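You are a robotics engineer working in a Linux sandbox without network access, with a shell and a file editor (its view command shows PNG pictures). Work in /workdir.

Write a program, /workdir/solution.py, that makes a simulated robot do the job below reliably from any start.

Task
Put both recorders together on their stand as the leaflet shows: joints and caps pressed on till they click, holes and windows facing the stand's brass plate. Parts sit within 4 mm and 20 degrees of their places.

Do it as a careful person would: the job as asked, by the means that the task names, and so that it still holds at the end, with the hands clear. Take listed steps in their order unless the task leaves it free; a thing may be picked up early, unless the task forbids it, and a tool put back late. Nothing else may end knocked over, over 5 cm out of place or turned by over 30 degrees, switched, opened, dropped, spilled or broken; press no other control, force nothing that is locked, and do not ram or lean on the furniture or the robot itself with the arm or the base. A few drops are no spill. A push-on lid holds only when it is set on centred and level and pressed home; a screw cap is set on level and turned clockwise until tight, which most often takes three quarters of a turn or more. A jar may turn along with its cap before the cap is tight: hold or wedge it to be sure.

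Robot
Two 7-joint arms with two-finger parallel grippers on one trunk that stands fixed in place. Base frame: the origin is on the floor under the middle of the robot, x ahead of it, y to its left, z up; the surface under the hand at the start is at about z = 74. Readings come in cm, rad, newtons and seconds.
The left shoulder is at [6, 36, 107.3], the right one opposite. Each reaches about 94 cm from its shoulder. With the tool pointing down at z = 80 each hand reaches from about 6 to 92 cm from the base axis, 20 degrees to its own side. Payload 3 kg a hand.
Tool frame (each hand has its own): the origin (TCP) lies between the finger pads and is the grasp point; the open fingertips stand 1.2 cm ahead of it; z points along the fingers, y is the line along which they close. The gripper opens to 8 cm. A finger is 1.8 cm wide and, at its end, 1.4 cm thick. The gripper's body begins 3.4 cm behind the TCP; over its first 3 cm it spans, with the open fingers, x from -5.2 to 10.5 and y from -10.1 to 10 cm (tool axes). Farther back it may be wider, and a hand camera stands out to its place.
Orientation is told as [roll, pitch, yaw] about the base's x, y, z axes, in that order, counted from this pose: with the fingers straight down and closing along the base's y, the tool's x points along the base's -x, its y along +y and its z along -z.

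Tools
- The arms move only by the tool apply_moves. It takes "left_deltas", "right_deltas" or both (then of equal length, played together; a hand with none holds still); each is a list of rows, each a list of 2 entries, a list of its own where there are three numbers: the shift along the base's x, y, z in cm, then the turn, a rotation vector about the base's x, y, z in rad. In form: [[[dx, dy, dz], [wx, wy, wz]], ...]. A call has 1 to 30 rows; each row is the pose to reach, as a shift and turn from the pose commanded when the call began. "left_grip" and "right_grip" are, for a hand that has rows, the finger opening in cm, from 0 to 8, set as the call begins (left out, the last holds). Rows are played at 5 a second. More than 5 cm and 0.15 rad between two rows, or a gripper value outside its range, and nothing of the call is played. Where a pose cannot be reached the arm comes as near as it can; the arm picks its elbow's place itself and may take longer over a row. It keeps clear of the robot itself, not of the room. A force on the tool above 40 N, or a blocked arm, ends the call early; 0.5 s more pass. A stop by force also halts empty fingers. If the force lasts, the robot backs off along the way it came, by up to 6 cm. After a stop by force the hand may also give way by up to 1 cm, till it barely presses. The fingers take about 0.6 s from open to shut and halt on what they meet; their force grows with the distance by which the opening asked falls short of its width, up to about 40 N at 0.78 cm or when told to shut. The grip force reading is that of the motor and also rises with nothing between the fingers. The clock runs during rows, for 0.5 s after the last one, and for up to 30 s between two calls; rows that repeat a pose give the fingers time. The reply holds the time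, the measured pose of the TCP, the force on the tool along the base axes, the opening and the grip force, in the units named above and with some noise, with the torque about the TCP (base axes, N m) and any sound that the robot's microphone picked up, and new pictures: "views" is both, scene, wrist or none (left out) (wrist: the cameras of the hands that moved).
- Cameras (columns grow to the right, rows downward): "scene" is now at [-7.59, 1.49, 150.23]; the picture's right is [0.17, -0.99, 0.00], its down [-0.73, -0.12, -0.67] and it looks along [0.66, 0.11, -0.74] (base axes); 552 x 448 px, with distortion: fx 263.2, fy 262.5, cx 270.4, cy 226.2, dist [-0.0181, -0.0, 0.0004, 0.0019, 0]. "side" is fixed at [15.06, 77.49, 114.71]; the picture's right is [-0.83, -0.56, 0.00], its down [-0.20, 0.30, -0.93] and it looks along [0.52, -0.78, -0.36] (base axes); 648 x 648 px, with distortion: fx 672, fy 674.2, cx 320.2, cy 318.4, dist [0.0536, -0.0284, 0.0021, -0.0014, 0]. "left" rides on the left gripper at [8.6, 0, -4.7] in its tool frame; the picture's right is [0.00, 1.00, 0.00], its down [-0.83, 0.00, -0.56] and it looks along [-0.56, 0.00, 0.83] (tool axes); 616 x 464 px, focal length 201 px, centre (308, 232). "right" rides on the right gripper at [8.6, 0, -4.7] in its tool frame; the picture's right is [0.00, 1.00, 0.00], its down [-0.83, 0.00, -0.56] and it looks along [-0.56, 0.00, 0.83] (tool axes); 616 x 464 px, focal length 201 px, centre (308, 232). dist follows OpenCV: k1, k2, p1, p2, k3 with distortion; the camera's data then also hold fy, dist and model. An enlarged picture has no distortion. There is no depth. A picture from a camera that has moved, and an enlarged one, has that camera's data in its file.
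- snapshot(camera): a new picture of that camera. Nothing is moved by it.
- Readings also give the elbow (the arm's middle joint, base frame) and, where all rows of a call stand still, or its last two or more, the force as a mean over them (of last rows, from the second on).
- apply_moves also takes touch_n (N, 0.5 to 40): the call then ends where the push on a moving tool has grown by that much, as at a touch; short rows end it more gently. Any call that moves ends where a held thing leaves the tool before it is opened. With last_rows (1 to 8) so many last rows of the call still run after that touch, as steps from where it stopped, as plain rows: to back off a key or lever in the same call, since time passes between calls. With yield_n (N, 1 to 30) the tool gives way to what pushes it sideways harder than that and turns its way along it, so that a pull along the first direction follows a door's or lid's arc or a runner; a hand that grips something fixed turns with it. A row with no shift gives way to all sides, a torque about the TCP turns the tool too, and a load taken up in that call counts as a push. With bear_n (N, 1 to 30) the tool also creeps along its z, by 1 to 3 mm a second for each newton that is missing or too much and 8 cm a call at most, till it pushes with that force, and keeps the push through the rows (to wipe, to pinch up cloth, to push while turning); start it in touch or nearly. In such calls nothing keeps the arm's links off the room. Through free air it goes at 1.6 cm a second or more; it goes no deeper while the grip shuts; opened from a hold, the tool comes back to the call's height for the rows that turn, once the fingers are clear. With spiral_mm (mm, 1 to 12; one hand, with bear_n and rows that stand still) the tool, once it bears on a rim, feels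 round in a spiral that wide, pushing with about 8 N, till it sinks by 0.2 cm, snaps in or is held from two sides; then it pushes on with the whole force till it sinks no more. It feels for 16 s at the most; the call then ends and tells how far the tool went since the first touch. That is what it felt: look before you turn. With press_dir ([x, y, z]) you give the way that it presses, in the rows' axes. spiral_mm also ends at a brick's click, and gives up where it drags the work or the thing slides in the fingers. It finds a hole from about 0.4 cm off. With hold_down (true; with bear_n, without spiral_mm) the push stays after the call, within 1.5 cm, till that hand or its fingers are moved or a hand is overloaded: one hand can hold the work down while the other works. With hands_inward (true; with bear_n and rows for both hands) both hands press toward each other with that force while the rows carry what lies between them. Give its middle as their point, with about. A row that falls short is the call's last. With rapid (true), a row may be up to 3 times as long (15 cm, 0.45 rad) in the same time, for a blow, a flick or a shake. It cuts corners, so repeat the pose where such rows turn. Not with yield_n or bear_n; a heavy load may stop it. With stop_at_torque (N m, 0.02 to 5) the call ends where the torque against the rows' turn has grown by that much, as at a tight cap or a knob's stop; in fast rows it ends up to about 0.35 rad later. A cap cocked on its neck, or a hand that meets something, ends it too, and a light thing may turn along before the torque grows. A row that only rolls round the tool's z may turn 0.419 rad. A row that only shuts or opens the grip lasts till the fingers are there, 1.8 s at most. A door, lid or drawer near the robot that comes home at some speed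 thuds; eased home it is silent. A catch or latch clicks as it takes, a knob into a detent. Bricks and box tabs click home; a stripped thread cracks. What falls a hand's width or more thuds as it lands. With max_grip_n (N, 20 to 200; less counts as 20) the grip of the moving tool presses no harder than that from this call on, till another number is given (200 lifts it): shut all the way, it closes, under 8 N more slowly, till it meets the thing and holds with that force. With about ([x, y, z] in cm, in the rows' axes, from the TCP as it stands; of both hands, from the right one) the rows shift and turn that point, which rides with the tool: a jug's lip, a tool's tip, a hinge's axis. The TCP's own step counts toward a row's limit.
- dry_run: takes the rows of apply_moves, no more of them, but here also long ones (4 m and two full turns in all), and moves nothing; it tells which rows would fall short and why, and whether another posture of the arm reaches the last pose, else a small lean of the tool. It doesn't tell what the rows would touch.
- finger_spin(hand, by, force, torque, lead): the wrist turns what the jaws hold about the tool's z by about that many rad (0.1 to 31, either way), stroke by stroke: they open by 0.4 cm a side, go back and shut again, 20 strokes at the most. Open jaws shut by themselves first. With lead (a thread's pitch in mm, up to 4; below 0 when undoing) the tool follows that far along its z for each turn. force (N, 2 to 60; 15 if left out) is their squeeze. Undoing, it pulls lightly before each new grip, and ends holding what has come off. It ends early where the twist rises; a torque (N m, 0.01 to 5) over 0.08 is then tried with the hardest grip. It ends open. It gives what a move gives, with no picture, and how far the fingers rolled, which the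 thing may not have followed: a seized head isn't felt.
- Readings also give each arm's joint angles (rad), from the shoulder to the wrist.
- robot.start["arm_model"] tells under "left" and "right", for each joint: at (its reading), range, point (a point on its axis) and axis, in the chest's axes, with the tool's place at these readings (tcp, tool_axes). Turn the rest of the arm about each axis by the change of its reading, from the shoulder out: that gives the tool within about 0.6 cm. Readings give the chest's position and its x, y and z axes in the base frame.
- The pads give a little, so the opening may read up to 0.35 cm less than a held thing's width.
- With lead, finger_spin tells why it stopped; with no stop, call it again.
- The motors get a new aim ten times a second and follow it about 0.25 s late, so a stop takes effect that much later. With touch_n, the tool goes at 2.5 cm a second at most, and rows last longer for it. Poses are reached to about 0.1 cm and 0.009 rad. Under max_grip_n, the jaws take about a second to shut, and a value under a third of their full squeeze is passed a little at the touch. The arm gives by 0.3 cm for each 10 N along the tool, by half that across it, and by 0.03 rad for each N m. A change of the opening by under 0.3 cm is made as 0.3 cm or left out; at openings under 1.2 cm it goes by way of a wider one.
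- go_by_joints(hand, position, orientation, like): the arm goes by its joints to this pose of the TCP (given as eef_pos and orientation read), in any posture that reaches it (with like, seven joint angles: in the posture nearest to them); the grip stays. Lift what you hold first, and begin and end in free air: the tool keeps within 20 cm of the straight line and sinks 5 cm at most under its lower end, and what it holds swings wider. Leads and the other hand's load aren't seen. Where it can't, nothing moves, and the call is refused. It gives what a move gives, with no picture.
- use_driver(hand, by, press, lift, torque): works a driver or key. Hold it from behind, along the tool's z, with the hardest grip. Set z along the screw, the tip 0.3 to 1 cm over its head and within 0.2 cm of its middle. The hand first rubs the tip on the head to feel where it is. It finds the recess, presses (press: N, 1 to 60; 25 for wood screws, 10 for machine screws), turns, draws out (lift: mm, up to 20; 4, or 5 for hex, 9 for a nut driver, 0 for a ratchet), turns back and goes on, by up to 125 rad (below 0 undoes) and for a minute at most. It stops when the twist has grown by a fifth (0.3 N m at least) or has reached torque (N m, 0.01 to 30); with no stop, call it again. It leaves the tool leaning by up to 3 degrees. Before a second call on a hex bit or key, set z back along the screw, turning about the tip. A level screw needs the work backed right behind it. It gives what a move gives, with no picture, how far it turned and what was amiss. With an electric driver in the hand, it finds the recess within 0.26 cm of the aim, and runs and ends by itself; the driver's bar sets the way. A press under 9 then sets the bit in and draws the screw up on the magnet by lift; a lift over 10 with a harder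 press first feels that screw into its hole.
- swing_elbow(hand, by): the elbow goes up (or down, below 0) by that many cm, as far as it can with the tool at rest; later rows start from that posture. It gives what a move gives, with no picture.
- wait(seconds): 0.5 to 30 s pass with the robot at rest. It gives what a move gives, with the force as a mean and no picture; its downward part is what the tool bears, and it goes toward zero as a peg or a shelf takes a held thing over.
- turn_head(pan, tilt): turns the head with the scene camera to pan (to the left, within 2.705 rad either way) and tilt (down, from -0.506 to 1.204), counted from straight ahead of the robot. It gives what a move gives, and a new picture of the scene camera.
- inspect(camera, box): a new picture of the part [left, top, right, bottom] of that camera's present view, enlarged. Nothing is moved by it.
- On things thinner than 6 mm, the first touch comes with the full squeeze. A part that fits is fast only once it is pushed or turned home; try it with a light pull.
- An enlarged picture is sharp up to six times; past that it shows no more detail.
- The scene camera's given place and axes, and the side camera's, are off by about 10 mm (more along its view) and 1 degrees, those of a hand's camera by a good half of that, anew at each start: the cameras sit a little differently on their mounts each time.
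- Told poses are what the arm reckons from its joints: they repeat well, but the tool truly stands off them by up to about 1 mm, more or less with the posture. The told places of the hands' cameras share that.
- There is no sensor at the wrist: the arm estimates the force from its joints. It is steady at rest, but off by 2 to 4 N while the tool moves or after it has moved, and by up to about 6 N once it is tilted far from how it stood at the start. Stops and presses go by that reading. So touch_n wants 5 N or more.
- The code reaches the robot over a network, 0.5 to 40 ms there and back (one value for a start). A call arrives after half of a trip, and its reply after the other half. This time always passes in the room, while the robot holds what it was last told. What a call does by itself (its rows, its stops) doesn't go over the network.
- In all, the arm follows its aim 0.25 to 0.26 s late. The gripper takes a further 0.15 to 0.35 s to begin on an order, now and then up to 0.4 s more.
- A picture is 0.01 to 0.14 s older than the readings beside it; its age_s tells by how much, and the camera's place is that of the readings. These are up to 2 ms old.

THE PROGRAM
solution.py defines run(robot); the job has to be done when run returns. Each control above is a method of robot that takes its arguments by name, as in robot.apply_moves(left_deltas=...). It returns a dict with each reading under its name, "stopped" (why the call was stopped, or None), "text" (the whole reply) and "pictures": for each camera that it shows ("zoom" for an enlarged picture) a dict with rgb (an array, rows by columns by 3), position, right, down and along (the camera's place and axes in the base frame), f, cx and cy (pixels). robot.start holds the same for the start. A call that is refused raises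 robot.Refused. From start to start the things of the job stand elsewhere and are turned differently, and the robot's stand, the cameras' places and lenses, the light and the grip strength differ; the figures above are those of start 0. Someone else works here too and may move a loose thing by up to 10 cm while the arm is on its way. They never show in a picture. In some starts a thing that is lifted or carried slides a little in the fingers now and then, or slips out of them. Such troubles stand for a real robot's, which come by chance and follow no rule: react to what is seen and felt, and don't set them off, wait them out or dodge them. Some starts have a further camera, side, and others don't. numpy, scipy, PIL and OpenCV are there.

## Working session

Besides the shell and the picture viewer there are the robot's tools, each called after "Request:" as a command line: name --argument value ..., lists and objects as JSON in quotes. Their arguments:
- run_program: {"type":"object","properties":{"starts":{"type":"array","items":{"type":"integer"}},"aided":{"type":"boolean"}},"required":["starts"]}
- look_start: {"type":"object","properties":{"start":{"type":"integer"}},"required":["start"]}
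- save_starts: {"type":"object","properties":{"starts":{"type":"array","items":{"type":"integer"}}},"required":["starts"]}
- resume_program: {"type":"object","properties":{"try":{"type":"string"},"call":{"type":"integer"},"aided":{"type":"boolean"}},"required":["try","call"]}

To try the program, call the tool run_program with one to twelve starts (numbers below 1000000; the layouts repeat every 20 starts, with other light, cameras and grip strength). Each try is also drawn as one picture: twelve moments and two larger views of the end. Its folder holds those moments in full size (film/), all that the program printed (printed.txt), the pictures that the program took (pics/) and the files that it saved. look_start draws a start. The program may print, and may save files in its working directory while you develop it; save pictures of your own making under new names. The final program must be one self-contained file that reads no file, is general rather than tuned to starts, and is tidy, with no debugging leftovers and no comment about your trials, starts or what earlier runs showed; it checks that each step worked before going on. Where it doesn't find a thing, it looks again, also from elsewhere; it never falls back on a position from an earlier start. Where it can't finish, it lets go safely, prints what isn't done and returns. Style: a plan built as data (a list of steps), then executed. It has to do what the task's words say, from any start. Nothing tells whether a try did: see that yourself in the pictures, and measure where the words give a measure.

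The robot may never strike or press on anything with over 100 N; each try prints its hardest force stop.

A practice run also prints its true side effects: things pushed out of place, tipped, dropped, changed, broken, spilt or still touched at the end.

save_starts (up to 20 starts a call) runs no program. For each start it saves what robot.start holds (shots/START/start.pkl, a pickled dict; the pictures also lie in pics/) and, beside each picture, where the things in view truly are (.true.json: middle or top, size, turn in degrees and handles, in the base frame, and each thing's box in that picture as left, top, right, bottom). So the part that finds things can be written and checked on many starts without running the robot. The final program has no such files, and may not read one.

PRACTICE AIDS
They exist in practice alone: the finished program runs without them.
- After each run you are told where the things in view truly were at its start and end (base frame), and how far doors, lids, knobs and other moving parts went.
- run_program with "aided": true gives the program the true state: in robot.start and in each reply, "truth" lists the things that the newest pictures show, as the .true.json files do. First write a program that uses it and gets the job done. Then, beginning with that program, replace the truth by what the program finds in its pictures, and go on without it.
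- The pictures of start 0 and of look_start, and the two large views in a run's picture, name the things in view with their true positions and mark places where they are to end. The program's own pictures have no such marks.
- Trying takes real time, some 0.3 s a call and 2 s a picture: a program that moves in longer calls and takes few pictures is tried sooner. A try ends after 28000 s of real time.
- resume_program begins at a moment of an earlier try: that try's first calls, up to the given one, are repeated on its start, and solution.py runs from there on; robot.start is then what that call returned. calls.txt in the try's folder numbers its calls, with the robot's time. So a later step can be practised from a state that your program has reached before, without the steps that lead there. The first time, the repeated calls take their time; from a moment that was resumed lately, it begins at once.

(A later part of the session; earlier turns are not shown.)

```bash
cd /workdir; cat src/40_vision.py src/45_search.py
```

```text
# ---------------------------------------------------------------- pictures and edge fitting

def signature(rgb):
    """Log brightness and two log colour ratios."""
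    g = np.log(np.asarray(rgb, np.float32) + 8)
    return np.stack([g.mean(-1), g[..., 0] - g[..., 1], g[..., 2] - g[..., 1]], -1)


class View:
    """A picture without distortion, and where it was taken from."""

    def __init__(self, picture, told, error, white):
        self.rgb = np.asarray(picture["rgb"], np.float32)
        self.f, self.centre = picture["f"], np.array([picture["cx"], picture["cy"]]) - 0.5
        self.told, self.error = told, error     # the camera's pose as reckoned, and what corrects its mount
        self.slack = np.eye(4)                  # what corrects this one picture
        self.white = white                      # the table top's signature in this camera
        self.screens = []                       # obstacles that may hide things, each with its owner

    @property
    def pose(self):
        return self.told @ self.error @ self.slack

    def pixels(self, local):
        return self.f * local[..., :2] / np.maximum(local[..., 2:], 1e-3) + self.centre

    def project(self, points):
        return self.pixels(apply(inv(self.pose), points))

    def inside(self, uv, border=2):
        return ((uv > border) & (uv < np.array(self.rgb.shape[1::-1]) - 1 - border)).all(-1)

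    def colours(self, uv):
        flat = uv.reshape(len(uv), -1, 2).astype(np.float32)
        return cv2.remap(self.rgb, flat, None, cv2.INTER_LINEAR, borderMode=cv2.BORDER_REPLICATE).reshape(*uv.shape[:-1], 3)

    def screened(self, points, owner=None):
        return screened(self.pose[:3, 3], points, [solid for thing, solid in self.screens if thing is not owner])


def screened(eyes, points, solids):
    """Which of the points lie behind one of the solids, these taken as boxes."""
    if not solids or not len(points):
        return np.zeros(len(points), bool)
    back = inv(np.array([P for P, _, _ in solids]))
    half = np.array([half * ([0.85, 0.85, 1] if is_round else 1) for _, half, is_round in solids])[:, None]
    eye = apply(back, np.atleast_2d(eyes))
    ray = apply(back, points) - eye + 1e-9
    enter, leave = ((-half * np.sign(ray) - eye) / ray).max(-1), ((half * np.sign(ray) - eye) / ray).min(-1)
    return ((enter < leave) & (enter > 0) & ((1 - enter) * norm(ray, axis=-1) > 0.05)).any(0)


class Lines:
    """Short lines across a thing's edges in a view, with the evidence for an edge along each."""
    STEPS = np.arange(-24, 25)

    def __init__(self, view, thing, reach):
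        self.view, self.thing = view, thing
        to_camera = inv(view.pose) @ thing.pose
        eye = inv(to_camera)[:3, 3]
        rows = thing.shape.edges(eye, thing.marks)
        self.index = np.flatnonzero(rows[:, 10])
        local = apply(to_camera, rows[self.index, :3])
        self.index = self.index[view.inside(view.pixels(local), 5) & (local[:, 2] > 1)]
        self.index = self.index[~view.screened(apply(thing.pose, rows[self.index, :3]), thing)]
        rows = rows[self.index]
        self.points, self.weight, self.kind = rows[:, :3], rows[:, 10], rows[:, 11]
        if not len(rows):
            return
        local = apply(to_camera, self.points)
        self.start = view.pixels(local)
        along, inward = (view.pixels(apply(to_camera, self.points + 0.01 * rows[:, k:k + 3])) - self.start for k in (3, 6))
        along = unit(along)
        self.normal = along[:, ::-1] * [1, -1]
        self.normal *= -np.sign((self.normal * inward).sum(1, keepdims=True) + 1e-12)
        scale = view.f / local[:, 2]
        self.step = np.maximum(0.5, reach * scale / 20)
        self.size = self.step / scale
        sideways = np.linspace(-1, 1, 5) * np.clip(0.09 * scale, 1, 6)[:, None]
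        uv = (self.start[:, None, None] + (self.step[:, None] * self.STEPS)[..., None, None] * self.normal[:, None, None]
              + sideways[:, None, :, None] * along[:, None, None])
        rgb = view.colours(uv).mean(2)
        slope = gaussian_filter1d(rgb, 1.5, axis=1, order=1, mode="nearest") * 3.8
        grey = slope.mean(-1)
        self.strength = (np.hypot(grey, 2.5 * norm(slope - grey[..., None], axis=-1))
                         / (rgb.mean(-1).mean(1, keepdims=True) + 40))
        within = signature(rgb[:, np.maximum(np.arange(len(self.STEPS)) - 4, 0)])
        expected = self.palette(to_camera, eye)[rows[:, 9].astype(int)][:, None]
        mismatch = np.nan_to_num((((within - expected) / [0.5, 0.09, 0.09]) ** 2).sum(-1), nan=1.0)
        s = self.strength
        peak = np.pad((s[:, 1:-1] >= s[:, :-2]) & (s[:, 1:-1] > s[:, 2:]), ((0, 0), (1, 1)))
        self.evidence = peak * s ** 2 / (s ** 2 + 0.07 ** 2) * (0.25 + 0.75 * np.exp(-mismatch / 2))
        below, above = np.roll(s, 1, 1), np.roll(s, -1, 1)
        self.place = self.STEPS + peak * np.clip((above - below) / (2 * (2 * s - above - below) + 1e-9), -0.5, 0.5)

    def palette(self, to_camera, eye):
        """The thing's colours as this picture shows them."""
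        samples = self.thing.shape.samples
        uv = self.view.pixels(apply(to_camera, samples[:, :3]))
        good = self.view.inside(uv) & ((unit(eye - samples[:, :3]) * samples[:, 3:6]).sum(1) > 0.4)
        good[good] = ~self.view.screened(apply(self.thing.pose, samples[good, :3]), self.thing)
        palette = np.full((HOLLOW + 1, 3), np.nan)
        for colour in np.unique(samples[good, 6]).astype(int):
            palette[colour] = np.median(signature(self.view.colours(uv[good & (samples[:, 6] == colour)])), 0)
        return palette

    def linearised(self):
        """Where the edges now lie along the lines (in steps), and how that changes with thing and camera."""
        view = self.view
        to_camera = inv(view.pose) @ self.thing.pose
        local = apply(to_camera, self.points)
        place = ((view.pixels(local) - self.start) * self.normal).sum(1) / self.step
        g = np.c_[self.normal, -(self.normal * local[:, :2]).sum(1) / local[:, 2]] * (view.f / local[:, 2] / self.step)[:, None]
        own = g @ to_camera[:3, :3]
        turn = np.cross(self.points - self.thing.pivot * Z, own)
        if isinstance(self.thing, Part):
            turn[self.kind != MARK, 2] = 0
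        return place, np.c_[own, turn], -np.c_[g, np.cross(local, g)]

    def matched(self, place, width):
        """For each line, the offset to the edge that most likely belongs to it, and the trust in it."""
        offset = self.place - place[:, None]
        likely = self.evidence * np.exp(-0.5 * (offset / width[:, None]) ** 2)
        best = likely.argmax(1)[:, None]
        return np.take_along_axis(offset, best, 1)[:, 0], np.take_along_axis(likely, best, 1)[:, 0]

    def tally(self):
        """For each kind of edge, how many of the lines bear it out, and how many there are."""
        borne = self.matched(self.linearised()[0], np.maximum(2.5, 0.035 / self.size))[1] > 0.2
        return np.array([np.bincount(self.kind.astype(int), counts, 3) for counts in (borne, np.ones(len(borne)))])

    def agreement(self, places, width):
        """The summed evidence for each of many sets of edge places."""
        table = gaussian_filter1d(self.evidence, width, axis=1, mode="constant") * width * 2.5
        column = np.clip(np.rint(places).astype(int) - self.STEPS[0], 0, len(self.STEPS) - 1)
        return np.minimum(table, 1)[np.arange(len(table)), column] @ self.weight


def fit(pairs, doubts, reaches=(0.6, 0.25, 0.1), mounts=(0, 0), slack=(0.12, 0.002)):
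    """Moves things and cameras till the edges agree in all (view, thing) pairs; returns the covariance.

    doubts tells how far off each thing may be, along and about its own axes; mounts tells the same for
    each camera's mount, and slack for each of several views."""
    errors = {id(view.error): (view.error, mounts) for view, _ in pairs}
    errors.update({id(view.slack): (view.slack, slack if len(dict(pairs)) > 1 else (0, 0)) for view, _ in pairs})
    blocks = {key: slice(6 * k, 6 * k + 6) for k, key in enumerate([*doubts, *errors])}
    doubt = np.concatenate([*doubts.values(), *(np.repeat(size, 3) for _, size in errors.values())]) + 1e-6
    total = np.zeros(len(doubt))

    def system(lines):
        place, by_thing, by_camera = lines.linearised()
        J = np.zeros((len(place), len(doubt)))
        J[:, blocks[lines.thing]] = by_thing
        J[:, blocks[id(lines.view.error)]] = J[:, blocks[id(lines.view.slack)]] = by_camera
        return place, J

    def advance(step):
        total[:] += step
        for thing in doubts:
            thing.pose = thing.pose @ shift(z=thing.pivot) @ twist(step[blocks[thing]]) @ shift(z=-thing.pivot)
        for key, (error, _) in errors.items():
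            error[:] = error @ twist(step[blocks[key]])

    def best_of_trials(found):
        rng, step = np.random.default_rng(0), np.zeros(len(doubt))
        linear = [(lines, system(lines)[1]) for lines in found]
        for spread, width in ((1.2, 3.0), (1.0, 2.0), (0.4, 1.5), (0.15, 1.2)):
            for block in blocks.values():
                touched = [(lines, J) for lines, J in linear if J[:, block].any()]
                if touched and doubt[block].max() > 0.03:
                    trials = np.tile(step, (500, 1))
                    varied = rng.random((499, 6)) < rng.uniform(0.15, 1, (499, 1))
                    trials[1:, block] += rng.normal(0, spread, (499, 6)) * doubt[block] * varied
                    score = sum(lines.agreement(trials @ J.T, width) for lines, J in touched)
                    step = trials[np.argmax(score - 0.5 * (((total + trials) / doubt) ** 2).sum(1))]
        return step

    for reach in reaches:
        found = [lines for lines in (Lines(view, thing, reach) for view, thing in pairs) if len(lines.points)]
        if reach > 0.3:
            advance(best_of_trials(found))
        for width in (5, 3.5, 2.5, 2):
            H, b = np.diag(doubt ** -2.0), -total / doubt ** 2
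            for lines in found:
                place, J = system(lines)
                offset, trust = lines.matched(place, np.maximum(width, 0.025 / lines.size))
                noise = np.hypot(0.02 / lines.size, np.maximum(0.4 / lines.step, 0.5))
                w = trust * lines.weight / noise ** 2 / max(1, len(place) / 60)
                H, b = H + J.T @ (J * w[:, None]), b + J.T @ (w * offset)
            advance(np.linalg.solve(H, b))
    for thing in doubts:
        thing.tally = sum((lines.tally() for lines in found if lines.thing is thing), np.zeros((2, 3)))
    return inv(H)


def fit_camera_to_fingers(pairs):
    """Corrects the error that the views share: by the dark pads on their pale fingers, then by their edges."""
    across, along = np.arange(-2.16, 2.2, 0.12), np.arange(-3.2, 3.2, 0.16)
    shifts = np.array(list(product(across, across, along)))
    contrast = -0.02 * (shifts ** 2).sum(1)
    for view, fingers in pairs:
        samples = fingers.shape.samples
        local = apply(inv(view.told) @ fingers.pose, samples[:, :3])
        for part in np.array_split(np.arange(len(shifts)), 4):
            level = signature(view.colours(view.pixels(local - shifts[part, None])))[..., 0]
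            contrast[part] += level[:, samples[:, 6] == PALE].mean(1) - level[:, samples[:, 6] == BLACK].mean(1)
    pairs[0][0].error[:] = pose(p=shifts[contrast.argmax()])
    for reaches in ((0.4, 0.25), (0.15, 0.1)):
        fit(pairs, {fingers: np.zeros(6) for _, fingers in pairs}, reaches, mounts=(0.15, 0.008), slack=(0, 0))
    return min(fingers.support for _, fingers in pairs) > 0.65


# ---------------------------------------------------------------- finding things by their colours

# Signatures of the materials against the table top: (colours that look so, mean, spread).
TONES = [([PALE], (-0.05, 0, 0), (0.3, 0.012, 0.016)), ([PALE], (-0.6, 0, -0.005), (0.3, 0.016, 0.022)),
         ([SLATE], (-0.8, -0.052, 0.076), (0.3, 0.018, 0.022)), ([BLACK], (-1.4, 0.005, 0.035), (0.25, 0.025, 0.035)),
         ([CORK], (-0.6, 0.195, -0.3), (0.3, 0.035, 0.045)), ([BRASS], (-0.6, 0.21, -0.65), (0.3, 0.04, 0.15)),
         ([WOOD], (-0.95, 0.27, -0.19), (0.22, 0.05, 0.055)), ([CREAM], (-0.2, 0.04, -0.093), (0.35, 0.016, 0.026)),
         ([BROWN], (-1.3, 0.28, -0.1), (0.28, 0.08, 0.04)), ([BROWN], (-0.8, 0.14, -0.06), (0.25, 0.04, 0.035)),
         ([BROWN, HOLLOW], (-2.3, 0.33, -0.13), (0.4, 0.16, 0.08)),
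         ([CREAM, HOLLOW], (-1.05, 0.05, -0.115), (0.3, 0.022, 0.035))]
SPOTS = np.array(list(product(np.arange(22, 98, 0.7), np.arange(-66, 66, 0.7), [TABLE + 2])))


class Scan(View):
    """A view in which things can be looked for by their colours."""

    def table_tone(self):
        uv = self.project(SPOTS[(SPOTS[:, 0] < 80) & (abs(SPOTS[:, 1]) < 50)] - 2 * Z)
        tones = signature(self.colours(uv[self.inside(uv)]))
        return np.median(tones[tones[:, 0] > np.percentile(tones[:, 0], 70) - 0.35], 0)

    @cached_property
    def maps(self):
        """A map for each colour: from -1 (not that colour) to 1, and 0 where unknown."""
        tones = cv2.split(signature(cv2.GaussianBlur(self.rgb, (0, 0), 0.8)))
        like, total = np.zeros((HOLLOW + 1,) + tones[0].shape, np.float32), 0.002
        for colours, means, spreads in TONES:
            off = sum(((tone - float(white + mean)) / spread) ** 2
                      for tone, white, mean, spread in zip(tones, self.white, means, spreads))
            one = cv2.pow(1 + off / 8, -5)
            like[colours] += one
            total += one
        maps = np.pad(np.clip(3 * like / total - 1, -1, 1), ((0, 0), (1, 1), (1, 1)))
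        for owner, solid in self.screens:
            if owner is None:
                maps[:, self.outline(solid)] = 0
        return maps

    def outline(self, solid):
        P, half, is_round = solid
        ring = rot(2, np.arange(12) * np.pi / 6)[:, :2, 0] if is_round else list(product((-1, 1), repeat=2))
        local = apply(inv(self.pose) @ P, np.array([(x, y, z) for x, y in ring for z in (-1, 1)]) * (half + 0.15))
        mask = np.zeros(np.add(self.rgb.shape[:2], 2), np.uint8)
        if local[:, 2].min() > 0.5:
            cv2.fillConvexPoly(mask, cv2.convexHull(np.int32(self.pixels(local) + 1.5)), 1)
        return mask > 0

    def account_for(self, thing):
        """Keeps the colours of a thing that is found from counting for another."""
        if not any(owner is thing for owner, _ in self.screens):
            self.screens += [(thing, solid) for solid in thing.solids()]
        for mask in map(self.outline, thing.solids()):
            if isinstance(thing, Part):
                self.maps[:, mask] = 0
            else:
                for colour in (BROWN, HOLLOW):
                    self.maps[colour, mask] = np.minimum(self.maps[colour, mask], 0.3)

    def lookup(self, maps, colours, local):
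        uv = np.clip(self.pixels(local) + 1.5, 0, np.array(maps.shape[:0:-1]) - 1).astype(np.int32)
        return maps[colours, uv[..., 1], uv[..., 0]]

    def nearby(self, colours, width, points):
        """The share of these colours within about width cm of each point, or -1 out of sight."""
        local = apply(inv(self.pose), points)
        size = int(width * self.f / norm(local, axis=1).min()) | 1
        share = cv2.blur(np.float32(self.maps[list(colours)].max(0) > 0), (size, size))
        return np.where(self.inside(self.pixels(local)), self.lookup(share[None], 0, local), -1)

    def score(self, samples, poses, least=0.0):
        """For each pose, the summed agreement of the samples that face the camera, and their summed weight."""
        to_camera, samples = np.float32(inv(self.pose) @ poses), np.float32(samples)
        local = apply(to_camera, samples[:, :3])
        eyes = -(to_camera[:, None, :3, 3] @ to_camera[:, :3, :3])[:, 0]
        facing = eyes @ samples[:, 3:6].T - (samples[:, :3] * samples[:, 3:6]).sum(1)
        facing = np.maximum(0, facing / norm(eyes - samples[:, :3].mean(0), axis=1, keepdims=True) - least)
        match = self.lookup(self.maps, samples[:, 6].astype(int), local)
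        return (facing * match).sum(1), (facing * (match != 0)).sum(1)


def colour_rating(thing, scans, poses, samples=None):
    """How well the thing's colours agree with the scans at each pose; without samples, the poses are alike."""
    in_sight = [samples] * len(scans)
    if samples is None:
        samples = thing.shape.samples
        in_sight = [samples[~thing.shape.hidden(samples[:, :3], at(inv(poses[0]), scan.pose[:3, 3]))] for scan in scans]
    match, weight = np.sum([scan.score(part, poses) for scan, part in zip(scans, in_sight)], 0)
    return match / (0.7 * weight + 0.06 * len(samples) * min(2, len(scans)))


def resting_poses(thing, scans, spots, rng):
    """Groups of poses in which the thing may rest at those of the spots that show its colours."""
    loose = isinstance(thing, Part)
    colours = np.bincount(thing.shape.samples[:, 6].astype(int))
    own = np.flatnonzero(colours > 0.1 * colours.sum()) if loose else [colours.argmax()]
    shares = np.array([scan.nearby(own, 2 if loose else 7, spots) for scan in scans])
    share = np.maximum(shares, 0).sum(0) / np.maximum(1, (shares >= 0).sum(0))
    on_table = np.max([scan.nearby((PALE, SLATE), 16, spots) for scan in scans], 0) > 0.15
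    seeds = rng.permutation(spots[(share > 0.3) & on_table] * [1, 1, 0])[:700 if loose else 400]
    turns = spin(np.arange(24) * np.pi / 12)
    groups = [turns @ shift(z=TABLE)]
    if loose:
        groups = [np.concatenate([turns @ frame(X, Z, (-thing.pivot, 0, TABLE + thing.radius + lift))
                                  for lift in (0.2, 1.2)]),
                  np.array([P for lift in (0, 0.6, STAND_TOP)
                            for P in (shift(z=TABLE + lift), frame(-Z, X, Z * (TABLE + lift + thing.length)))])]
    return [(pose(p=seeds)[:, None] @ group).reshape(-1, 4, 4) for group in groups]


def promising(thing, scans, poses, count, rng):
    """The best few of the poses, each unlike the others and nudged till its colours agree best."""
    if not len(poses):
        return []
    loose = isinstance(thing, Part)
    few = rng.permutation(thing.shape.samples)[:90 if loose else None]
    scores = np.concatenate([colour_rating(thing, scans, part, few) for part in np.array_split(poses, len(poses) // 2000 + 1)])
    middles, pointers = at(poses, thing.pivot * Z), poses[:, :3, 2 if loose else 0]
    spread = [0.4, 0.4, 0.4, 0.12 + 0.3 / thing.pivot, 0.12 + 0.3 / thing.pivot, 0] if loose else [1, 1, 0, 0, 0, 0.15]
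    found = []
    while len(found) < count and scores.max() > -9:
        best = scores.argmax()
        P = poses[best] @ shift(z=thing.pivot)
        scores[(norm(middles - middles[best], axis=1) < (2.5 if loose else 8))
               & (pointers @ pointers[best] > (0.6 if loose else 0.9))] = -9
        for scale in (1, 0.8, 0.6, 0.4, 0.3, 0.2):
            steps = np.vstack([np.zeros(6), rng.normal(0, scale, (100, 6)) * spread])
            trials = P @ pose(Rotation.from_rotvec(steps[:, 3:]).as_matrix(), steps[:, :3]) @ shift(z=-thing.pivot)
            P = P @ twist(steps[np.argsort(-colour_rating(thing, scans, trials))[:6]].mean(0))
        found.append(P @ shift(z=-thing.pivot))
    return found


def doubt_of(thing, cm):
    """A doubt in the thing's pose that moves its ends by about that many cm."""
    if isinstance(thing, Part):
        return cm * np.array([1, 1, 1, 1 / thing.pivot, 1 / thing.pivot, 0.5 * thing.marks])
    return cm * np.array([1, 1, 0, 0, 0, 0.1])


def settle(thing, scans, candidates, count=4):
    """Gives the thing the pose at which colours and edges agree best; tells whether that is convincing."""
    def use(slacks):
        for scan, slack in zip(scans, slacks):
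            scan.slack = slack

    rated, before = [], [scan.slack for scan in scans]
    for P in sorted(candidates, key=lambda P: -colour_rating(thing, scans, P[None])[0])[:count]:
        thing.pose = P
        use(slacks := np.array(before))
        fit([(scan, thing) for scan in scans], {thing: doubt_of(thing, 0.22)}, (0.5, 0.25))
        colour = colour_rating(thing, scans, thing.pose[None])[0]
        rated.append((colour + 1.5 * thing.support, colour, thing.pose, thing.tally, slacks))
    if not rated:
        return False
    _, colour, thing.pose, thing.tally, slacks = max(rated, key=lambda entry: entry[0])
    convincing = colour > 0.35 and thing.support > 0.7
    use(slacks if convincing and isinstance(thing, Part) and len(scans) < 4 else before)
    return convincing


def search(thing, scans, spots, rng, more=()):
    """Looks for the thing at the spots and at the further poses."""
    candidates = [P for poses, count in zip(resting_poses(thing, scans, spots, rng), (7, 3))
                  for P in promising(thing, scans, poses, count, rng)]
    return settle(thing, scans, [*candidates, *more])


def find_marks(part, scans):
    """Turns the part about its axis to where its holes or its window show; tells whether they do."""
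    marks, turns = part.shape.marks, part.pose @ spin(np.arange(120) * np.pi / 60)
    ratings = []
    for colour in np.unique(marks[:, 6]):
        samples = marks[marks[:, 6] == colour]
        match, weight = np.sum([scan.score(samples, turns, 0.4) for scan in scans], 0)
        ratings.append(match / (weight + 0.06 * len(samples)))
    rating = gaussian_filter1d(np.min(ratings, 0), 1.0, mode="wrap")
    before = part.pose
    part.pose, part.marks = turns[rating.argmax()], True
    fit([(scan, part) for scan in scans], {part: doubt_of(part, 0.1)}, (0.25, 0.1))
    borne, seen = part.tally[:, MARK]
    if rating.max() < 0.1 or borne < 0.6 * seen + 2:
        part.pose, part.marks = before, False
    return part.marks
```

```bash
cd /workdir; cat src/60_arm.py src/70_cell.py
```

```text
# ---------------------------------------------------------------- one arm with its hand and camera

def near_to(way):
    """A rating for the ways to a camera."""
    return lambda ways: 6 * angle_between(ways, way)


class Arm:
    """Moves one arm clear of all that the cell knows of, and takes pictures with its camera."""

    def __init__(self, cell, name):
        self.cell, self.name = cell, name
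        start = cell.reading
        self.kin = Kinematics(start["arm_model"][name], np.array(start["chest position"]))
        self.side = np.sign(self.kin.shoulder[1])
        picture = start["pictures"][name]
        self.mount = inv(self.pose) @ frame(picture["along"], picture["right"], picture["position"])
        self.error = np.eye(4)      # the camera's true pose against that mount
        self.white = None           # the table top's signature in this camera
        self.focal, self.centre = picture["f"], np.array([picture["cx"], picture["cy"]])
        self.size = np.array(np.shape(picture["rgb"])[1::-1])
        postures = self.kin.postures(pose(TOOL_DOWN, self.kin.shoulder + [34, 2 * self.side, 5]))[1]
        self.rest = postures[np.argmin(self.strain(postures) + abs(postures[:, [0, 2, 4]]).sum(1))]

    def read(self, what):
        return np.array(self.cell.reading[f"{self.name}_{what}"], float)

    @property
    def pose(self):
        return from_angles(self.read("eef_pos"), self.read("orientation"))

    @property
    def q(self):
        return self.read("joint angles")

    @property
    def gap(self):
        return float(self.read("finger_gap"))

    @property
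    def force(self):
        return self.read("mean force" if f"{self.name}_mean force" in self.cell.reading else "force")

    @property
    def other(self):
        return next(arm for arm in self.cell.arms if arm is not self)

    @property
    def held(self):
        return next((part for part in self.cell.parts if part.bearer is self), None)

    def load(self):
        """The hand and what it holds, as balls in the tool frame."""
        balls = hand_balls(self.gap)
        return np.vstack([balls, carried(self.held.local, self.held.balls())]) if self.held else balls

    def balls(self, q=None, load=None):
        links = self.kin.links(self.q if q is None else q)
        return np.vstack([link_balls(self.kin, links), carried(links[3], self.load() if load is None else load)])

    def space(self, berth=0.0, reserved=()):
        """The room left by the other arm, where it stands and in the postures reserved for it."""
        others = np.vstack([self.other.balls(q) for q in (self.other.q, *reserved)])
        return Space(self.kin, self.load(), self.cell.solids(), others + [0, 0, 0, berth])

    def screens(self):
        """Boxes for the fingers, the hand and the links, which may hide things from a camera."""
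        P, reach = self.pose, self.gap / 2
        boxes = [box(P @ shift(0, side * (reach + out), z), size) for side in (1, -1)
                 for out, z, size in ((0.65, 0.15, (1.9, 1.5, 2.0)), (1.4, -2.2, (2.2, 2.4, 2.8)))]
        boxes += [box(P @ shift(z=-7), (5, 21, 7)), box(P @ shift(9, 0, -6), (4, 9, 4))]
        links = link_balls(self.kin, self.kin.links(self.q))
        return boxes + [box(pose(P[:3, :3], ball[:3]), [1.6 * ball[3]] * 3) for ball in links[7:]]

    # ---- judging moves

    def strain(self, q):
        """A cost for postures near the joints' stops, with a low elbow or with an upright upper arm."""
        elbow = at(self.kin.links(q)[0], self.kin.upper)
        return (10 * np.maximum(0, 0.45 - self.kin.room(q)) + 0.08 * np.maximum(0, 125 - elbow[..., 2])
                + 3 * np.maximum(0, 0.2 - abs(q[..., 1])))

    def rate(self, ways, gap, solids, margin=0.08):
        """What it costs to take the open hand along each way (a row of poses) while the other arm rests,
        and the posture to begin in."""
        space = Space(self.kin, hand_balls(gap, 0.4), solids, self.other.balls(self.other.rest, hand_balls(8)))
        costs, starts = np.full(len(ways), np.inf), np.zeros((len(ways), 7))
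        room, middle = np.full(len(ways), SKIN), ways.shape[1] // 2
        for k in np.argsort(abs(np.arange(ways.shape[1]) - middle)):
            free = room > margin
            room[free] = np.minimum(room[free], space.at_tool(ways[free, k]))
        free = np.flatnonzero(room > margin)
        index, q = self.kin.postures(ways[free, middle], 14)
        few = cheapest_each(index, self.strain(q), 3)
        index, q = free[index[few]], q[few]
        cost = 8 * np.maximum(0, margin + 0.35 - room[index])
        for k in (middle, -1, 0):
            there, reached = self.kin.follow(q, ways[index, k])
            spare = space.of_links(there)
            cost = cost + (self.strain(there) + np.maximum(0, 2.5 - spare)) / 3 + norm(there - q, axis=1)
            good = reached & (spare > 0.3) & (self.kin.room(there) > 0.06)
            index, q, cost, there = index[good], q[good], cost[good], there[good]
        best = cheapest_each(index, cost)
        costs[index[best]], starts[index[best]] = cost[best], there[best]
        return costs, starts

    # ---- moving

    def travel(self, goals):
        """Goes by the joints to the first of the postures to which there is a free way."""
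        space = self.space()
        way = next(filter(None, (space.path(self.q, goal, self.cell.rng) for goal in goals)), None)
        if way is None:
            raise NoWay(f"the {self.name} arm finds no free way")
        for stop in way:
            for q in np.linspace(self.q, stop, int(abs(stop - self.q).max() / 1.3) + 2)[1:]:
                self.swing(q)

    def swing(self, q, halvings=2):
        P = self.kin.tool(q)
        try:
            reply = self.cell.call("go_by_joints", hand=self.name, position=P[:3, 3].tolist(),
                                   orientation=to_angles(P), like=q.tolist())
        except self.cell.robot.Refused as refusal:
            if not halvings:
                raise NoWay(f"a move of the {self.name} arm was refused: {refusal}") from None
            self.swing((self.q + q) / 2, halvings - 1)
            return self.swing(q, halvings - 1)
        if reply["stopped"]:
            raise Trouble(f"the {self.name} arm was {reply['stopped']}")

    def park(self):
        """Goes aside and up, out of the other arm's way."""
        if abs(self.q - self.rest).max() > 0.15:
            try:
                self.travel([self.rest])
            except NoWay:
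                self.other.travel([self.other.rest])
                self.travel([self.rest])

    def rows(self, steps, grip=None, **options):
        """Plays shifts and turns, counted from the pose last commanded."""
        options[f"{self.name}_deltas"] = [[list(map(float, row[:3])), list(map(float, row[3:]))] for row in steps]
        if grip is not None:
            options[f"{self.name}_grip"] = float(grip)
        return self.cell.call("apply_moves", **options)

    def glide(self, P, pace=1.5, **options):
        """Goes straight to the pose P, by pace cm a row at the most; tells whether it got there unhindered."""
        now = self.pose
        way = np.r_[P[:3, 3] - now[:3, 3], rotvec(P[:3, :3] @ now[:3, :3].T)]
        count = min(29, int(max(norm(way[:3]) / pace, norm(way[3:]) / 0.08)) + 1)
        reply = self.rows(np.outer(np.r_[1:count + 1, count] / count, way), **options)
        return not reply["stopped"] and norm(self.pose[:3, 3] - P[:3, 3]) < 0.6

    def grip(self, gap):
        self.rows(np.zeros((5, 6)), gap)

    # ---- looking

    def picture(self, box):
        picture = self.cell.call("inspect", camera=self.name, box=[int(v) for v in box])["pictures"]["zoom"]
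        scan = Scan(picture, self.pose @ self.mount, self.error, self.white)
        scan.screens = [(thing, solid) for thing in self.cell.things for solid in thing.solids()]
        scan.screens += [(None, solid) for solid in self.screens()[:5] + self.other.screens()]
        return scan

    def look(self, points, margin=2.5):
        """An enlarged picture that holds the points with that many cm to spare."""
        local = apply(inv(self.pose @ self.mount @ self.error), np.atleast_2d(points))
        scale = self.focal / np.maximum(local[:, 2:], 2)
        uv = np.clip(local[:, :2] * scale + self.centre, 0, self.size)
        low, high = np.maximum(uv - margin * scale, 0).min(0), np.minimum(uv + margin * scale, self.size).max(0)
        half = self.size / 2 * np.clip(((high - low) / self.size).max(), 1 / 6, 1)
        middle = np.clip((low + high) / 2, half, self.size - half)
        return self.picture(np.r_[middle - half, middle + half])

    def bring_camera(self, points, distance, rating, reserved=()):
        """Takes the camera to a free place from which it sees the points, above all the first of them;
        rating gives a cost for each way from them to the camera."""
        space = self.space(2.5, reserved)
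        self.travel(q for stretch in (1, 1, 1.3, 1.7)
                    for q in islice(self.lookouts(np.atleast_2d(points), distance * stretch, rating, space), 0, 80, 40))

    def lookouts(self, points, distance, rating, space):
        """Free postures in which the camera faces the points from about that distance, the best first."""
        rng = self.cell.rng
        ways = unit(rng.normal(size=(5000, 3)))
        eyes = points.mean(0) + ways * distance * rng.uniform(0.95, 1.25, (5000, 1))
        solids = self.cell.solids() + self.other.screens()
        hidden = [screened(eyes, point + 1.8 * unit(eyes - point), solids) for point in points]
        costs = rating(ways) + 12 * hidden[0] + 10 * np.mean(hidden, 0)
        best = np.argsort(costs * rng.uniform(0.3, 1, 5000))[:900]
        ways, eyes, costs = ways[best], eyes[best], costs[best]
        poses = frame(-ways, rng.normal(size=ways.shape), eyes) @ pose(rot(0, -0.15)) @ inv(self.mount)
        free = space.at_tool(poses) > 2.5
        index, q = self.kin.postures(poses[free], 12)
        q = q[np.argsort(costs[free][index] + self.strain(q) + 0.5 * norm(q - self.q, axis=1)
                         + 0.5 * norm((q - self.rest)[:, :3], axis=1))]
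        for first in range(0, len(q), 300):
            some = q[first:first + 300]
            yield from some[(space.of_links(some) > 1) & (self.kin.room(some) > 0.1)]

    def look_at_fingers(self):
        """Finds where the camera truly sits from pictures of the hand's own pads; returns those pictures."""
        for aside in (0, 8, -12, -20):
            self.glide(moved(self.kin.tool(self.rest), aside * self.side * Y), pace=4)
            pairs = []
            for gap in (2.5, 8.0):
                self.grip(gap)
                scan, fingers = self.picture(np.r_[self.centre - [150, -8], self.centre + [150, 232]]), make_fingers(self.gap)
                scan.screens, fingers.pose = [], self.pose
                pairs.append((scan, fingers))
            if fit_camera_to_fingers(pairs):
                return pairs
        raise Trouble(f"the {self.name} camera does not make out its own fingers")


# ---------------------------------------------------------------- the room as the robot knows it

OVERVIEWS = [(64, 22), (50, 32), (74, 12), (42, 12)]    # the middles of the areas surveyed in turn, y to each arm's side


class Cell:
    """The robot, and what is known of the things round it."""

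    def __init__(self, robot):
        self.robot, self.reading, self.rng = robot, robot.start, np.random.default_rng(0)
        self.stand, self.boards, self.parts = make_stand(), make_boards(), make_parts()
        self.things = [self.stand, *self.boards, *self.parts]
        self.arms = [Arm(self, name) for name in ("left", "right")]
        self.middle = None      # between the two boards
        self.covered = []       # the pegs and parts that have a part on them
        right = min(-54, *(arm.balls()[:, 1].min() - 10 for arm in self.arms))
        self.room = self.furniture(top=TABLE + 6, leaflet=75, right=right, left=75)

    @staticmethod
    def furniture(top, leaflet, right, left):
        """The table, the leaning leaflet with all behind it, the walls and the head's mast."""
        return [box(shift(160, 0, top - 50), (290, 400, 100)),
                box(shift(leaflet, 0, TABLE) @ pose(rot(1, 0.42)) @ shift(10, 0, 14), (20, 400, 31)),
                box(shift(leaflet + 69, 0, 100), (100, 400, 400)), box(shift(-10, 0, 120), (24, 24, 90)),
                box(shift(0, right - 50, 100), (400, 100, 400)), box(shift(0, left + 50, 100), (400, 100, 400))]

    def solids(self, without=None):
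        return self.room + [solid for thing in self.things if thing is not without and thing.bearer not in self.arms
                            for solid in thing.solids()]

    def part(self, name):
        return next(part for part in self.parts if part.name == name)

    def site(self, step):
        """The thing that the step's part goes onto, the part's pose there, and how far it slides to get there."""
        if step.onto in PEGS:
            base, point, depth = self.stand, [*PEGS[step.onto][:2], STAND_TOP], PEG_HEIGHT
        else:
            base = self.part(step.onto)
            point, depth = step.height * Z, base.length - step.height
        return base, frame(Z, -self.stand.pose[:3, 1], at(base.pose, point)), depth

    def note_done(self, step):
        """From now on the step's part moves with the stand, and hides the peg that it is on."""
        self.part(step.part).pass_to(self.stand)
        self.covered.append(step.onto)
        self.stand.shape = make_stand(self.covered).shape

    def call(self, tool, **arguments):
        reply = getattr(self.robot, tool)(**arguments)
        if "left_eef_pos" in reply:
            self.reading = reply
        for arm in self.arms:
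            if (part := arm.held) and arm.gap < 1.0:
                part.bearer = part.local = None
                raise Trouble(f"the {part.name} slipped out of the fingers")
        return reply

    def overview(self, turn):
        """Two pictures of the table from each hand."""
        scans = {}
        for arm in self.arms:
            x, y = OVERVIEWS[turn % len(OVERVIEWS)]
            centre = np.array([x, y * arm.side, TABLE + 1])
            area = centre + [(a, b, 0) for a in (-20, 20) for b in (-24, 24)]
            arm.other.park()
            scans[arm] = []
            for way in ((-0.1, 0.15 * arm.side, 1), (-0.75, -0.35 * arm.side, 1)):
                arm.bring_camera(centre, 44, near_to(way + self.rng.normal(0, 0.35 * bool(turn), 3) * [1, 1, 0]))
                scans[arm].append(scan := arm.look(area, 0))
                scan.screens = [screen for screen in scan.screens if screen[0] is None]
            if arm.white is None:
                arm.white = np.mean([scan.table_tone() for scan in scans[arm]], 0)
            for scan in scans[arm]:
                scan.white = arm.white
        return scans[self.arms[0]] + scans[self.arms[1]]

    def get_bearings(self):
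        """Finds out how the cameras sit, and where the stand, the boards and the parts are."""
        for arm in self.arms:
            arm.park()
        fingers = [pair for arm in self.arms for pair in arm.look_at_fingers()]
        fixtures = [self.stand, *self.boards]
        doubts = {thing: doubt_of(thing, 0.4) for thing in fixtures}
        doubts.update({thing: np.repeat([0.04, 0.001], 3) for _, thing in fingers})
        for turn in range(2 * len(OVERVIEWS)):
            scans = self.overview(turn)
            if self.find_fixtures(scans):
                fit(fingers + list(product(scans, fixtures)), doubts, (1.6, 1.2, 0.8, 0.8, 0.4, 0.2),
                    mounts=(0.2, 0.012), slack=(0, 0))
                if min(thing.support for thing in fixtures) > 0.8 - 0.02 * turn:
                    break
        else:
            raise Trouble("the stand and the boards were not found")
        x, y, _ = self.middle = np.mean([board.middle for board in self.boards], 0)
        self.room = self.furniture(top=TABLE, leaflet=x + 16.3, right=y - 63, left=y + 75)
        self.find_parts(scans)
        self.match_boards()

    def find_fixtures(self, scans):
        """Finds the stand and the boards, each near its last place if it has one."""
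        for thing in [self.stand, *self.boards]:
            before = thing.pose
            if before is None:
                others = [board.middle for board in self.boards if board.pose is not None and thing is not self.stand]
                spots = SPOTS[(norm(SPOTS[:, None] - np.reshape(others, (-1, 3)), axis=-1) > 20).all(1)]
            else:
                spots = SPOTS[norm(SPOTS - thing.middle, axis=1) < 16]
            if not (before is not None and settle(thing, scans, [before]) or search(thing, scans, spots, self.rng)):
                thing.pose = before
                return False
            if thing is not self.stand and before is not None and thing.pose[:3, 0] @ before[:3, 0] < 0:
                thing.pose = thing.pose @ spin(np.pi)
        return True

    def find_parts(self, scans, more=()):
        """Finds the loose parts, the large ones first: each where it was, else round the boards and the stand,
        at one of the further poses, or anywhere on the table."""
        near = cdist(SPOTS, [thing.middle for thing in (self.stand, *self.boards)]).min(1) < 18
        table = (SPOTS[:, 0] < self.middle[0] + 16) & (SPOTS[:, 0] > self.middle[0] - 36)
        for thing in [self.stand, *sorted(self.parts, key=lambda part: (not part.bearer, -part.length))]:
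            if thing is not self.stand and not thing.bearer:
                before, thing.marks = thing.pose, False
                if not (before is not None and settle(thing, scans, [before])
                        or any(search(thing, scans, SPOTS[table & area], self.rng, more) for area in (near, ~near))):
                    thing.pose = before
            for scan in scans:
                scan.account_for(thing)

    def match_boards(self):
        """Tells the boards and their ways round apart by the long parts between their posts."""
        cradled = [part for part in self.parts if part.pose is not None and part.cradled]
        axes = np.vstack([[0 * Z]] + [apply(part.pose, part.balls()[:, :3]) for part in cradled])

        def emptiness(poses):
            posts = [at(P @ place, 0 * Z) for board, P in zip(self.boards, poses) for place, _, _ in board.blocks[1:]]
            return np.minimum(cdist(posts, axes).min(1), 3.5).sum()

        options = [np.array([board.pose for board in self.boards[::order]]) @ spin(turns)
                   for order in (1, -1) for turns in product((0, np.pi), repeat=2)]
        self.boards[0].pose, self.boards[1].pose = min(options, key=emptiness)

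    def survey(self, wanted, more=()):
        """Looks over the table, from further places each time, till the wanted thing is found."""
        for turn in range(2 * len(OVERVIEWS)):
            scans = self.overview(turn)
            fixtures_found = self.find_fixtures(scans)
            self.find_parts(scans, more)
            if fixtures_found if wanted is self.stand else wanted.pose is not None:
                return
        raise Trouble(f"the {wanted.name} was not found")

    def close_up(self, arm, part):
        scan = arm.look(part.ends)
        for thing in [self.stand, *self.parts]:
            if thing is not part:
                scan.account_for(thing)
        return scan

    def examine(self, part, *goal):
        """Looks at a loose part from close by, to tell its ends apart and to find its marks; returns the pictures."""
        if part.pose is None:
            self.survey(part, goal)
        arm = min(self.arms, key=lambda arm: norm(arm.kin.shoulder - part.middle))
        arm.other.park()
        heading = np.arctan2(part.pose[1, 2], part.pose[0, 2] + 1e-9) + 0.45
        heading += np.pi * (np.cos(heading) > 0)
        part.marks, scans = False, []
        for turn in (0, 2, 1, 3):
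            arm.bring_camera([part.middle, *part.ends], 19 + 0.5 * part.length,
                             near_to(rot(2, heading + turn * np.pi / 2)[:, 0] + 0.85 * Z))
            scans.append(self.close_up(arm, part))
            if len(scans) == 2:
                spots = SPOTS[norm((SPOTS - part.middle)[:, :2], axis=1) < 1.6]
                if not search(part, scans, spots, self.rng, [part.pose]):
                    part.pose = None
                    raise Trouble(f"the {part.name} is not where it was")
            if len(scans) >= 2:
                board = min(self.boards, key=lambda board: norm(board.middle - part.middle))
                fit(list(product(scans, (part, board))), {part: doubt_of(part, 0.1), board: doubt_of(board, 0.12)},
                    (0.4, 0.25, 0.1))
                if not part.keyed or find_marks(part, scans):
                    return scans
        unseen = -sum(unit(scan.pose[:3, 3] - part.middle) for scan in scans)
        part.pose = frame(part.pose[:3, 2], unseen, part.pose[:3, 3])
        return scans
```

```bash
cd /workdir; cat src/75_grasps.py
```

```text
# ---------------------------------------------------------------- choosing grasps

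BACK = np.array([7, 4.5, 3, 2, 1.2, 0.6])       # distances at which the way to a grasp is checked
STANDOFF = BACK[0]
TILTS = np.radians([-90, -60, -45, -30, -15, 0, 15, 30, 45, 60, 90])
TURNS = spin(np.arange(24) * np.pi / 12)
WRIST_BALLS = np.array([(0, 0, -17, 6), (0, 0, -23, 8)])
EASY = 6.0      # placings that cost less are not weighed against a change of hands


def ways_through(P, come, go):
    """For each tool pose, the poses on a straight way to it from one direction and on from it in another."""
    come, go = (np.broadcast_to(way, P[:, :3, 3].shape)[:, None] for way in (come, go))
    return moved(P[:, None], np.concatenate([BACK[:, None] * come, 0 * come, BACK[::-1, None] * go], 1))


def cheapest(cell, options, ratings, what):
    """From each arm's costs and postures for the options: the best arm, option and posture."""
    if not any(np.isfinite(costs).any() for costs, _ in ratings):
        raise Trouble(f"the fingers cannot get at {what}")
    costs, starts = zip(*ratings)
    a, k = divmod(np.argmin(costs), len(options))
    return cell.arms[a], options[k], starts[a][k]


def all_round(part, grasps, offset=0.0):
    """The grasps turned about the part's axis by steps, beginning at that offset from its uppermost side."""
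    uppermost = spin(np.arctan2(part.pose[2, 1], part.pose[2, 0]) + offset)
    return ((uppermost @ TURNS)[:, None] @ np.array(grasps)).reshape(-1, 4, 4)


def grasps_of(part, offsets=(0.0, 0.0)):
    """Tool poses in the part's frame at which it can be held, all round its axis, and a cost for each."""
    grasps, costs = [], []
    for site, tilt, flip, shallow in product(part.sites, TILTS + offsets[0], (1, -1), (0, 0.45, 0.78)):
        ahead = -np.array([np.cos(tilt), 0, np.sin(tilt)])
        grasp = frame(ahead, flip * np.cross(Y, ahead), site * Z)
        contact = 0.1 * np.sum(2 * part.radius_at(site + np.linspace(-0.8, 0.8, 17)) > part.width_at(grasp) - 0.1)
        grasp = grasp @ shift(z=-shallow)
        spare = clearance(carried(grasp, HAND_BALLS), [], part.balls())
        if spare > 0.3 and not (shallow and abs(tilt) > 1.1):
            grasps.append(grasp)
            costs.append(1.7 - contact + 5 * shallow ** 2 + max(0, 1.2 - spare) + 0.08 * abs(site - part.pivot)
                         + 0.4 * abs(np.sin(2 * tilt)))
    return all_round(part, grasps, offsets[1]), np.tile(costs, len(TURNS))


def rate_picking(arm, part, grasps):
    P = part.pose @ grasps
    costs, starts = arm.rate(ways_through(P, -P[:, :3, 2], Z), part.opening(grasps[0]), arm.cell.solids(part))
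    return costs + 4 * abs(P[:, 2, 1]), starts


def rate_placing(arm, part, goal, grasps):
    """Costs of setting the part on its goal with each grasp, and the postures above it; to reach round
    from the far side is dear, as it shuts out the other hand's camera."""
    P = goal @ grasps
    costs, starts = arm.rate(ways_through(P, Z, -P[:, :3, 2]), part.opening(), arm.cell.solids(part))
    fingers = carried(grasps, finger_balls(part.opening()))
    costs[(fingers[..., 2] - np.minimum(fingers[..., 3], 0.9)).min(1) < 0.15] = np.inf
    return costs + 8 * np.maximum(0, P[:, 1, 2] * arm.side) ** 2, starts


def plan_placing(arm, goal, extras=(0,)):
    """The cheapest way to set the held part on as it is held, in one of the turns for which there are extra costs:
    (cost, the part's pose, the posture above it)."""
    costs, starts = rate_placing(arm, arm.held, goal, TURNS[:len(extras)] @ inv(arm.held.local))
    best = np.argmin(costs := costs + extras)
    return costs[best], goal @ TURNS[best], starts[best]


def plan_handover(giver, part, given, grasps, costs):
    """The cheapest way for the other hand to take the part with one of the grasps:
    (cost, that grasp, the giver's posture, the taker's posture before it), or None."""
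    cell, taker = giver.cell, giver.other
    hand = np.vstack([hand_balls(part.opening(), 0.4), finger_balls(part.opening() - 1.2), WRIST_BALLS])
    swept = np.array([shift(z=-back) for back in (0, 1, 2.5, STANDOFF)])
    in_the_way = carried(given @ swept, hand).reshape(-1, 4)
    usable = np.flatnonzero(np.isfinite(costs))
    spare = clearance(carried(grasps[usable], hand), [], in_the_way[:len(hand)])
    costs = (costs[usable] + 2 * np.maximum(0, 2.5 - spare) + 2 * grasps[usable, :3, 2] @ given[:3, 2])[spare > 0.35]
    usable = usable[spare > 0.35]
    plans = []
    for k in np.argsort(costs)[:60:3]:
        taken = grasps[usable[k]]
        if clearance(carried(taken @ swept, hand), [], in_the_way).min() < 0.3:
            continue
        spots = cell.middle * X + [-14, 0, TABLE + 20] + cell.rng.uniform(-1, 1, (300, 3)) * [6, 8, 7]
        H = pose(Rotation.random(300, cell.rng).as_matrix(), spots) @ shift(z=-(given[2, 3] + taken[2, 3]) / 2)
        H = H[((H @ taken - H @ given)[:, 1, 2] * giver.side > 0.3)
              & (clearance(carried(H, part.balls()), cell.solids(part)) > 3)]
        giving, give_at = giver.rate(ways_through(H @ given, 0 * Z, -(H @ given)[:, :3, 2]), part.opening(), cell.solids(part), 2.5)
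        taking, take_at = taker.rate(ways_through(H @ taken, -(H @ taken)[:, :3, 2], 0 * Z), part.opening(), cell.solids(part), 2.5)
        for n in np.argsort(giving + taking)[:8]:
            if np.isfinite(giving[n] + taking[n]):
                postures = {giver: give_at[n], taker: taker.kin.follow(take_at[n], H[n] @ taken)[0][0]}
                if all(Space(arm.kin, hand, [], arm.other.balls(postures[arm.other], hand_balls(4))).of_links(q) > 2
                       for arm, q in postures.items()):
                    plans.append((costs[k] + giving[n] + taking[n], taken, give_at[n], take_at[n]))
                    break
        if len(plans) == 3:
            break
    return min(plans, key=lambda plan: plan[0], default=None)


def placing_costs(arm, part, goal, grasps, wanted, any_turn):
    """The costs of placing with the wanted ones of all the grasps, if need be in the turn that suits best."""
    wanted, costs = wanted.reshape(len(TURNS), -1), np.full(len(grasps), np.inf)
    rated = np.flatnonzero(wanted.any(0) & (np.arange(len(TURNS)) % 2 == 0)[:, None] if any_turn else wanted)
    costs[rated] = rate_placing(arm, part, goal, grasps[rated])[0]
    return np.tile(costs.reshape(wanted.shape).min(0), len(TURNS)) if any_turn else costs


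def taking_costs(arm, part, goal, grasps, flaws):
    return flaws + placing_costs(arm, part, goal, grasps, flaws < 2.5, not part.keyed)


def turning_costs(cell, part, goal):
    """For each turn in which the part may stand on its place, what it costs to take it there and turn it right."""
    grasps, flaws = grasps_of(part)
    tables = np.reshape([placing_costs(arm, part, goal, grasps, flaws < 2.5, False) for arm in cell.arms], (2, len(TURNS), -1))
    return np.array([(np.roll(tables, -k, 1) + tables).min() for k in range(len(TURNS))])


def plan_picking_by_ends(cell, part):
    """For a short part that is hemmed in, and has to be laid somewhere else first."""
    grasps = all_round(part, [frame(-X, flip * Y, part.pivot * Z) @ shift(z=-shallow)
                              for flip in (1, -1) for shallow in (0.45, 0.78)])
    return cheapest(cell, grasps, [rate_picking(arm, part, grasps) for arm in cell.arms if not part.cradled],
                    f"the {part.name}")


def shut_in(cell, part, earlier):
    """Whether the earlier steps will leave the hands only a few ways to the part, and fewer than now."""
    def ways():
        return sum(np.isfinite(rate_picking(arm, part, grasps_of(part)[0])[0]).sum() for arm in cell.arms)

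    now, poses = ways(), [each.pose for each in cell.parts]
    for step in earlier:
        cell.part(step.part).pose = cell.site(step)[1]
    later = ways()
    for each, P in zip(cell.parts, poses):
        each.pose = P
    return later < min(now, 5)


def plan_picking(cell, part, goal=None, loose_fit=False):
    """The arm, the grasp and the posture before it with which the part gets to its goal most easily."""
    for offsets in [(0, 0), *cell.rng.uniform(-0.13, 0.13, (6, 2))]:
        grasps, flaws = grasps_of(part, offsets)
        picking, starts = zip(*(rate_picking(arm, part, grasps) for arm in cell.arms))
        picking = np.array(picking) + flaws
        if np.isfinite(picking).any():
            break
    else:
        return plan_picking_by_ends(cell, part)
    if goal is None:
        return cheapest(cell, grasps, list(zip(picking, starts)), f"the {part.name}")
    options = [(picking.min() + 100, picking.argmin())]

    def weigh_placing(any_turn, extra):
        placing = np.array([placing_costs(arm, part, goal, grasps, costs < picking.min() + 8, any_turn)
                            for arm, costs in zip(cell.arms, picking)])
        total = picking + placing + 4 * (placing > EASY) + extra
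        options.append((total.min(), total.argmin()))

    weigh_placing(not part.marks, 0)
    if loose_fit and part.marks and min(options)[0] > picking.min() + EASY:
        weigh_placing(True, 2 * EASY)
    if min(options)[0] > picking.min() + (4 if loose_fit else 1) * EASY:
        taking = [taking_costs(arm.other, part, goal, grasps, flaws) for arm in cell.arms]
        tried, enough = [], len(options) + 2
        for flat in np.argsort(picking.ravel())[:np.isfinite(picking).sum()]:
            a, g = divmod(flat, len(grasps))
            if len(tried) < 6 and len(options) < enough and all(a != b or abs(grasps[g] - grasps[h]).max() > 0.7 for b, h in tried):
                tried.append((a, g))
                if plan := plan_handover(cell.arms[a], part, grasps[g], grasps, taking[a]):
                    options.append((picking[a, g] + plan[0] + 3, flat))
    a, g = divmod(min(options)[1], len(grasps))
    return cell.arms[a], grasps[g], starts[a][g]


def plan_setting_down(arm):
    """A free place on the table for the held part: (the tool's pose there, the posture above it)."""
    cell, part, count = arm.cell, arm.held, 1500
    spots = cell.middle + cell.rng.uniform(-1, 1, (count, 3)) * [16, 36, 0] - 6 * X
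    toward_hand = np.arctan2(*-inv(part.local)[1::-1, 2])
    rests = np.array([frame(X, Z, (-part.pivot, 0, part.radius)) @ spin(-toward_hand), pose()])
    upright = cell.rng.random(count) < 0.3
    H = pose(rot(2, cell.rng.uniform(0, 2 * np.pi, count)), spots) @ rests[upright.astype(int)]
    free = clearance(carried(H, part.balls()), cell.solids()[1:]) > 3.5
    P = H[free] @ inv(part.local)
    costs, starts = arm.rate(ways_through(P, Z, -P[:, :3, 2]), part.opening(inv(part.local)), cell.solids(), 0.02)
    costs += upright[free] * (part.length - 8) + 0.3 * np.maximum(0, 24 - norm(spots[free] - cell.stand.middle, axis=1))
    if not np.isfinite(costs).any():
        raise Trouble(f"there is no place to set the {part.name} down")
    return P[costs.argmin()], starts[costs.argmin()]
```

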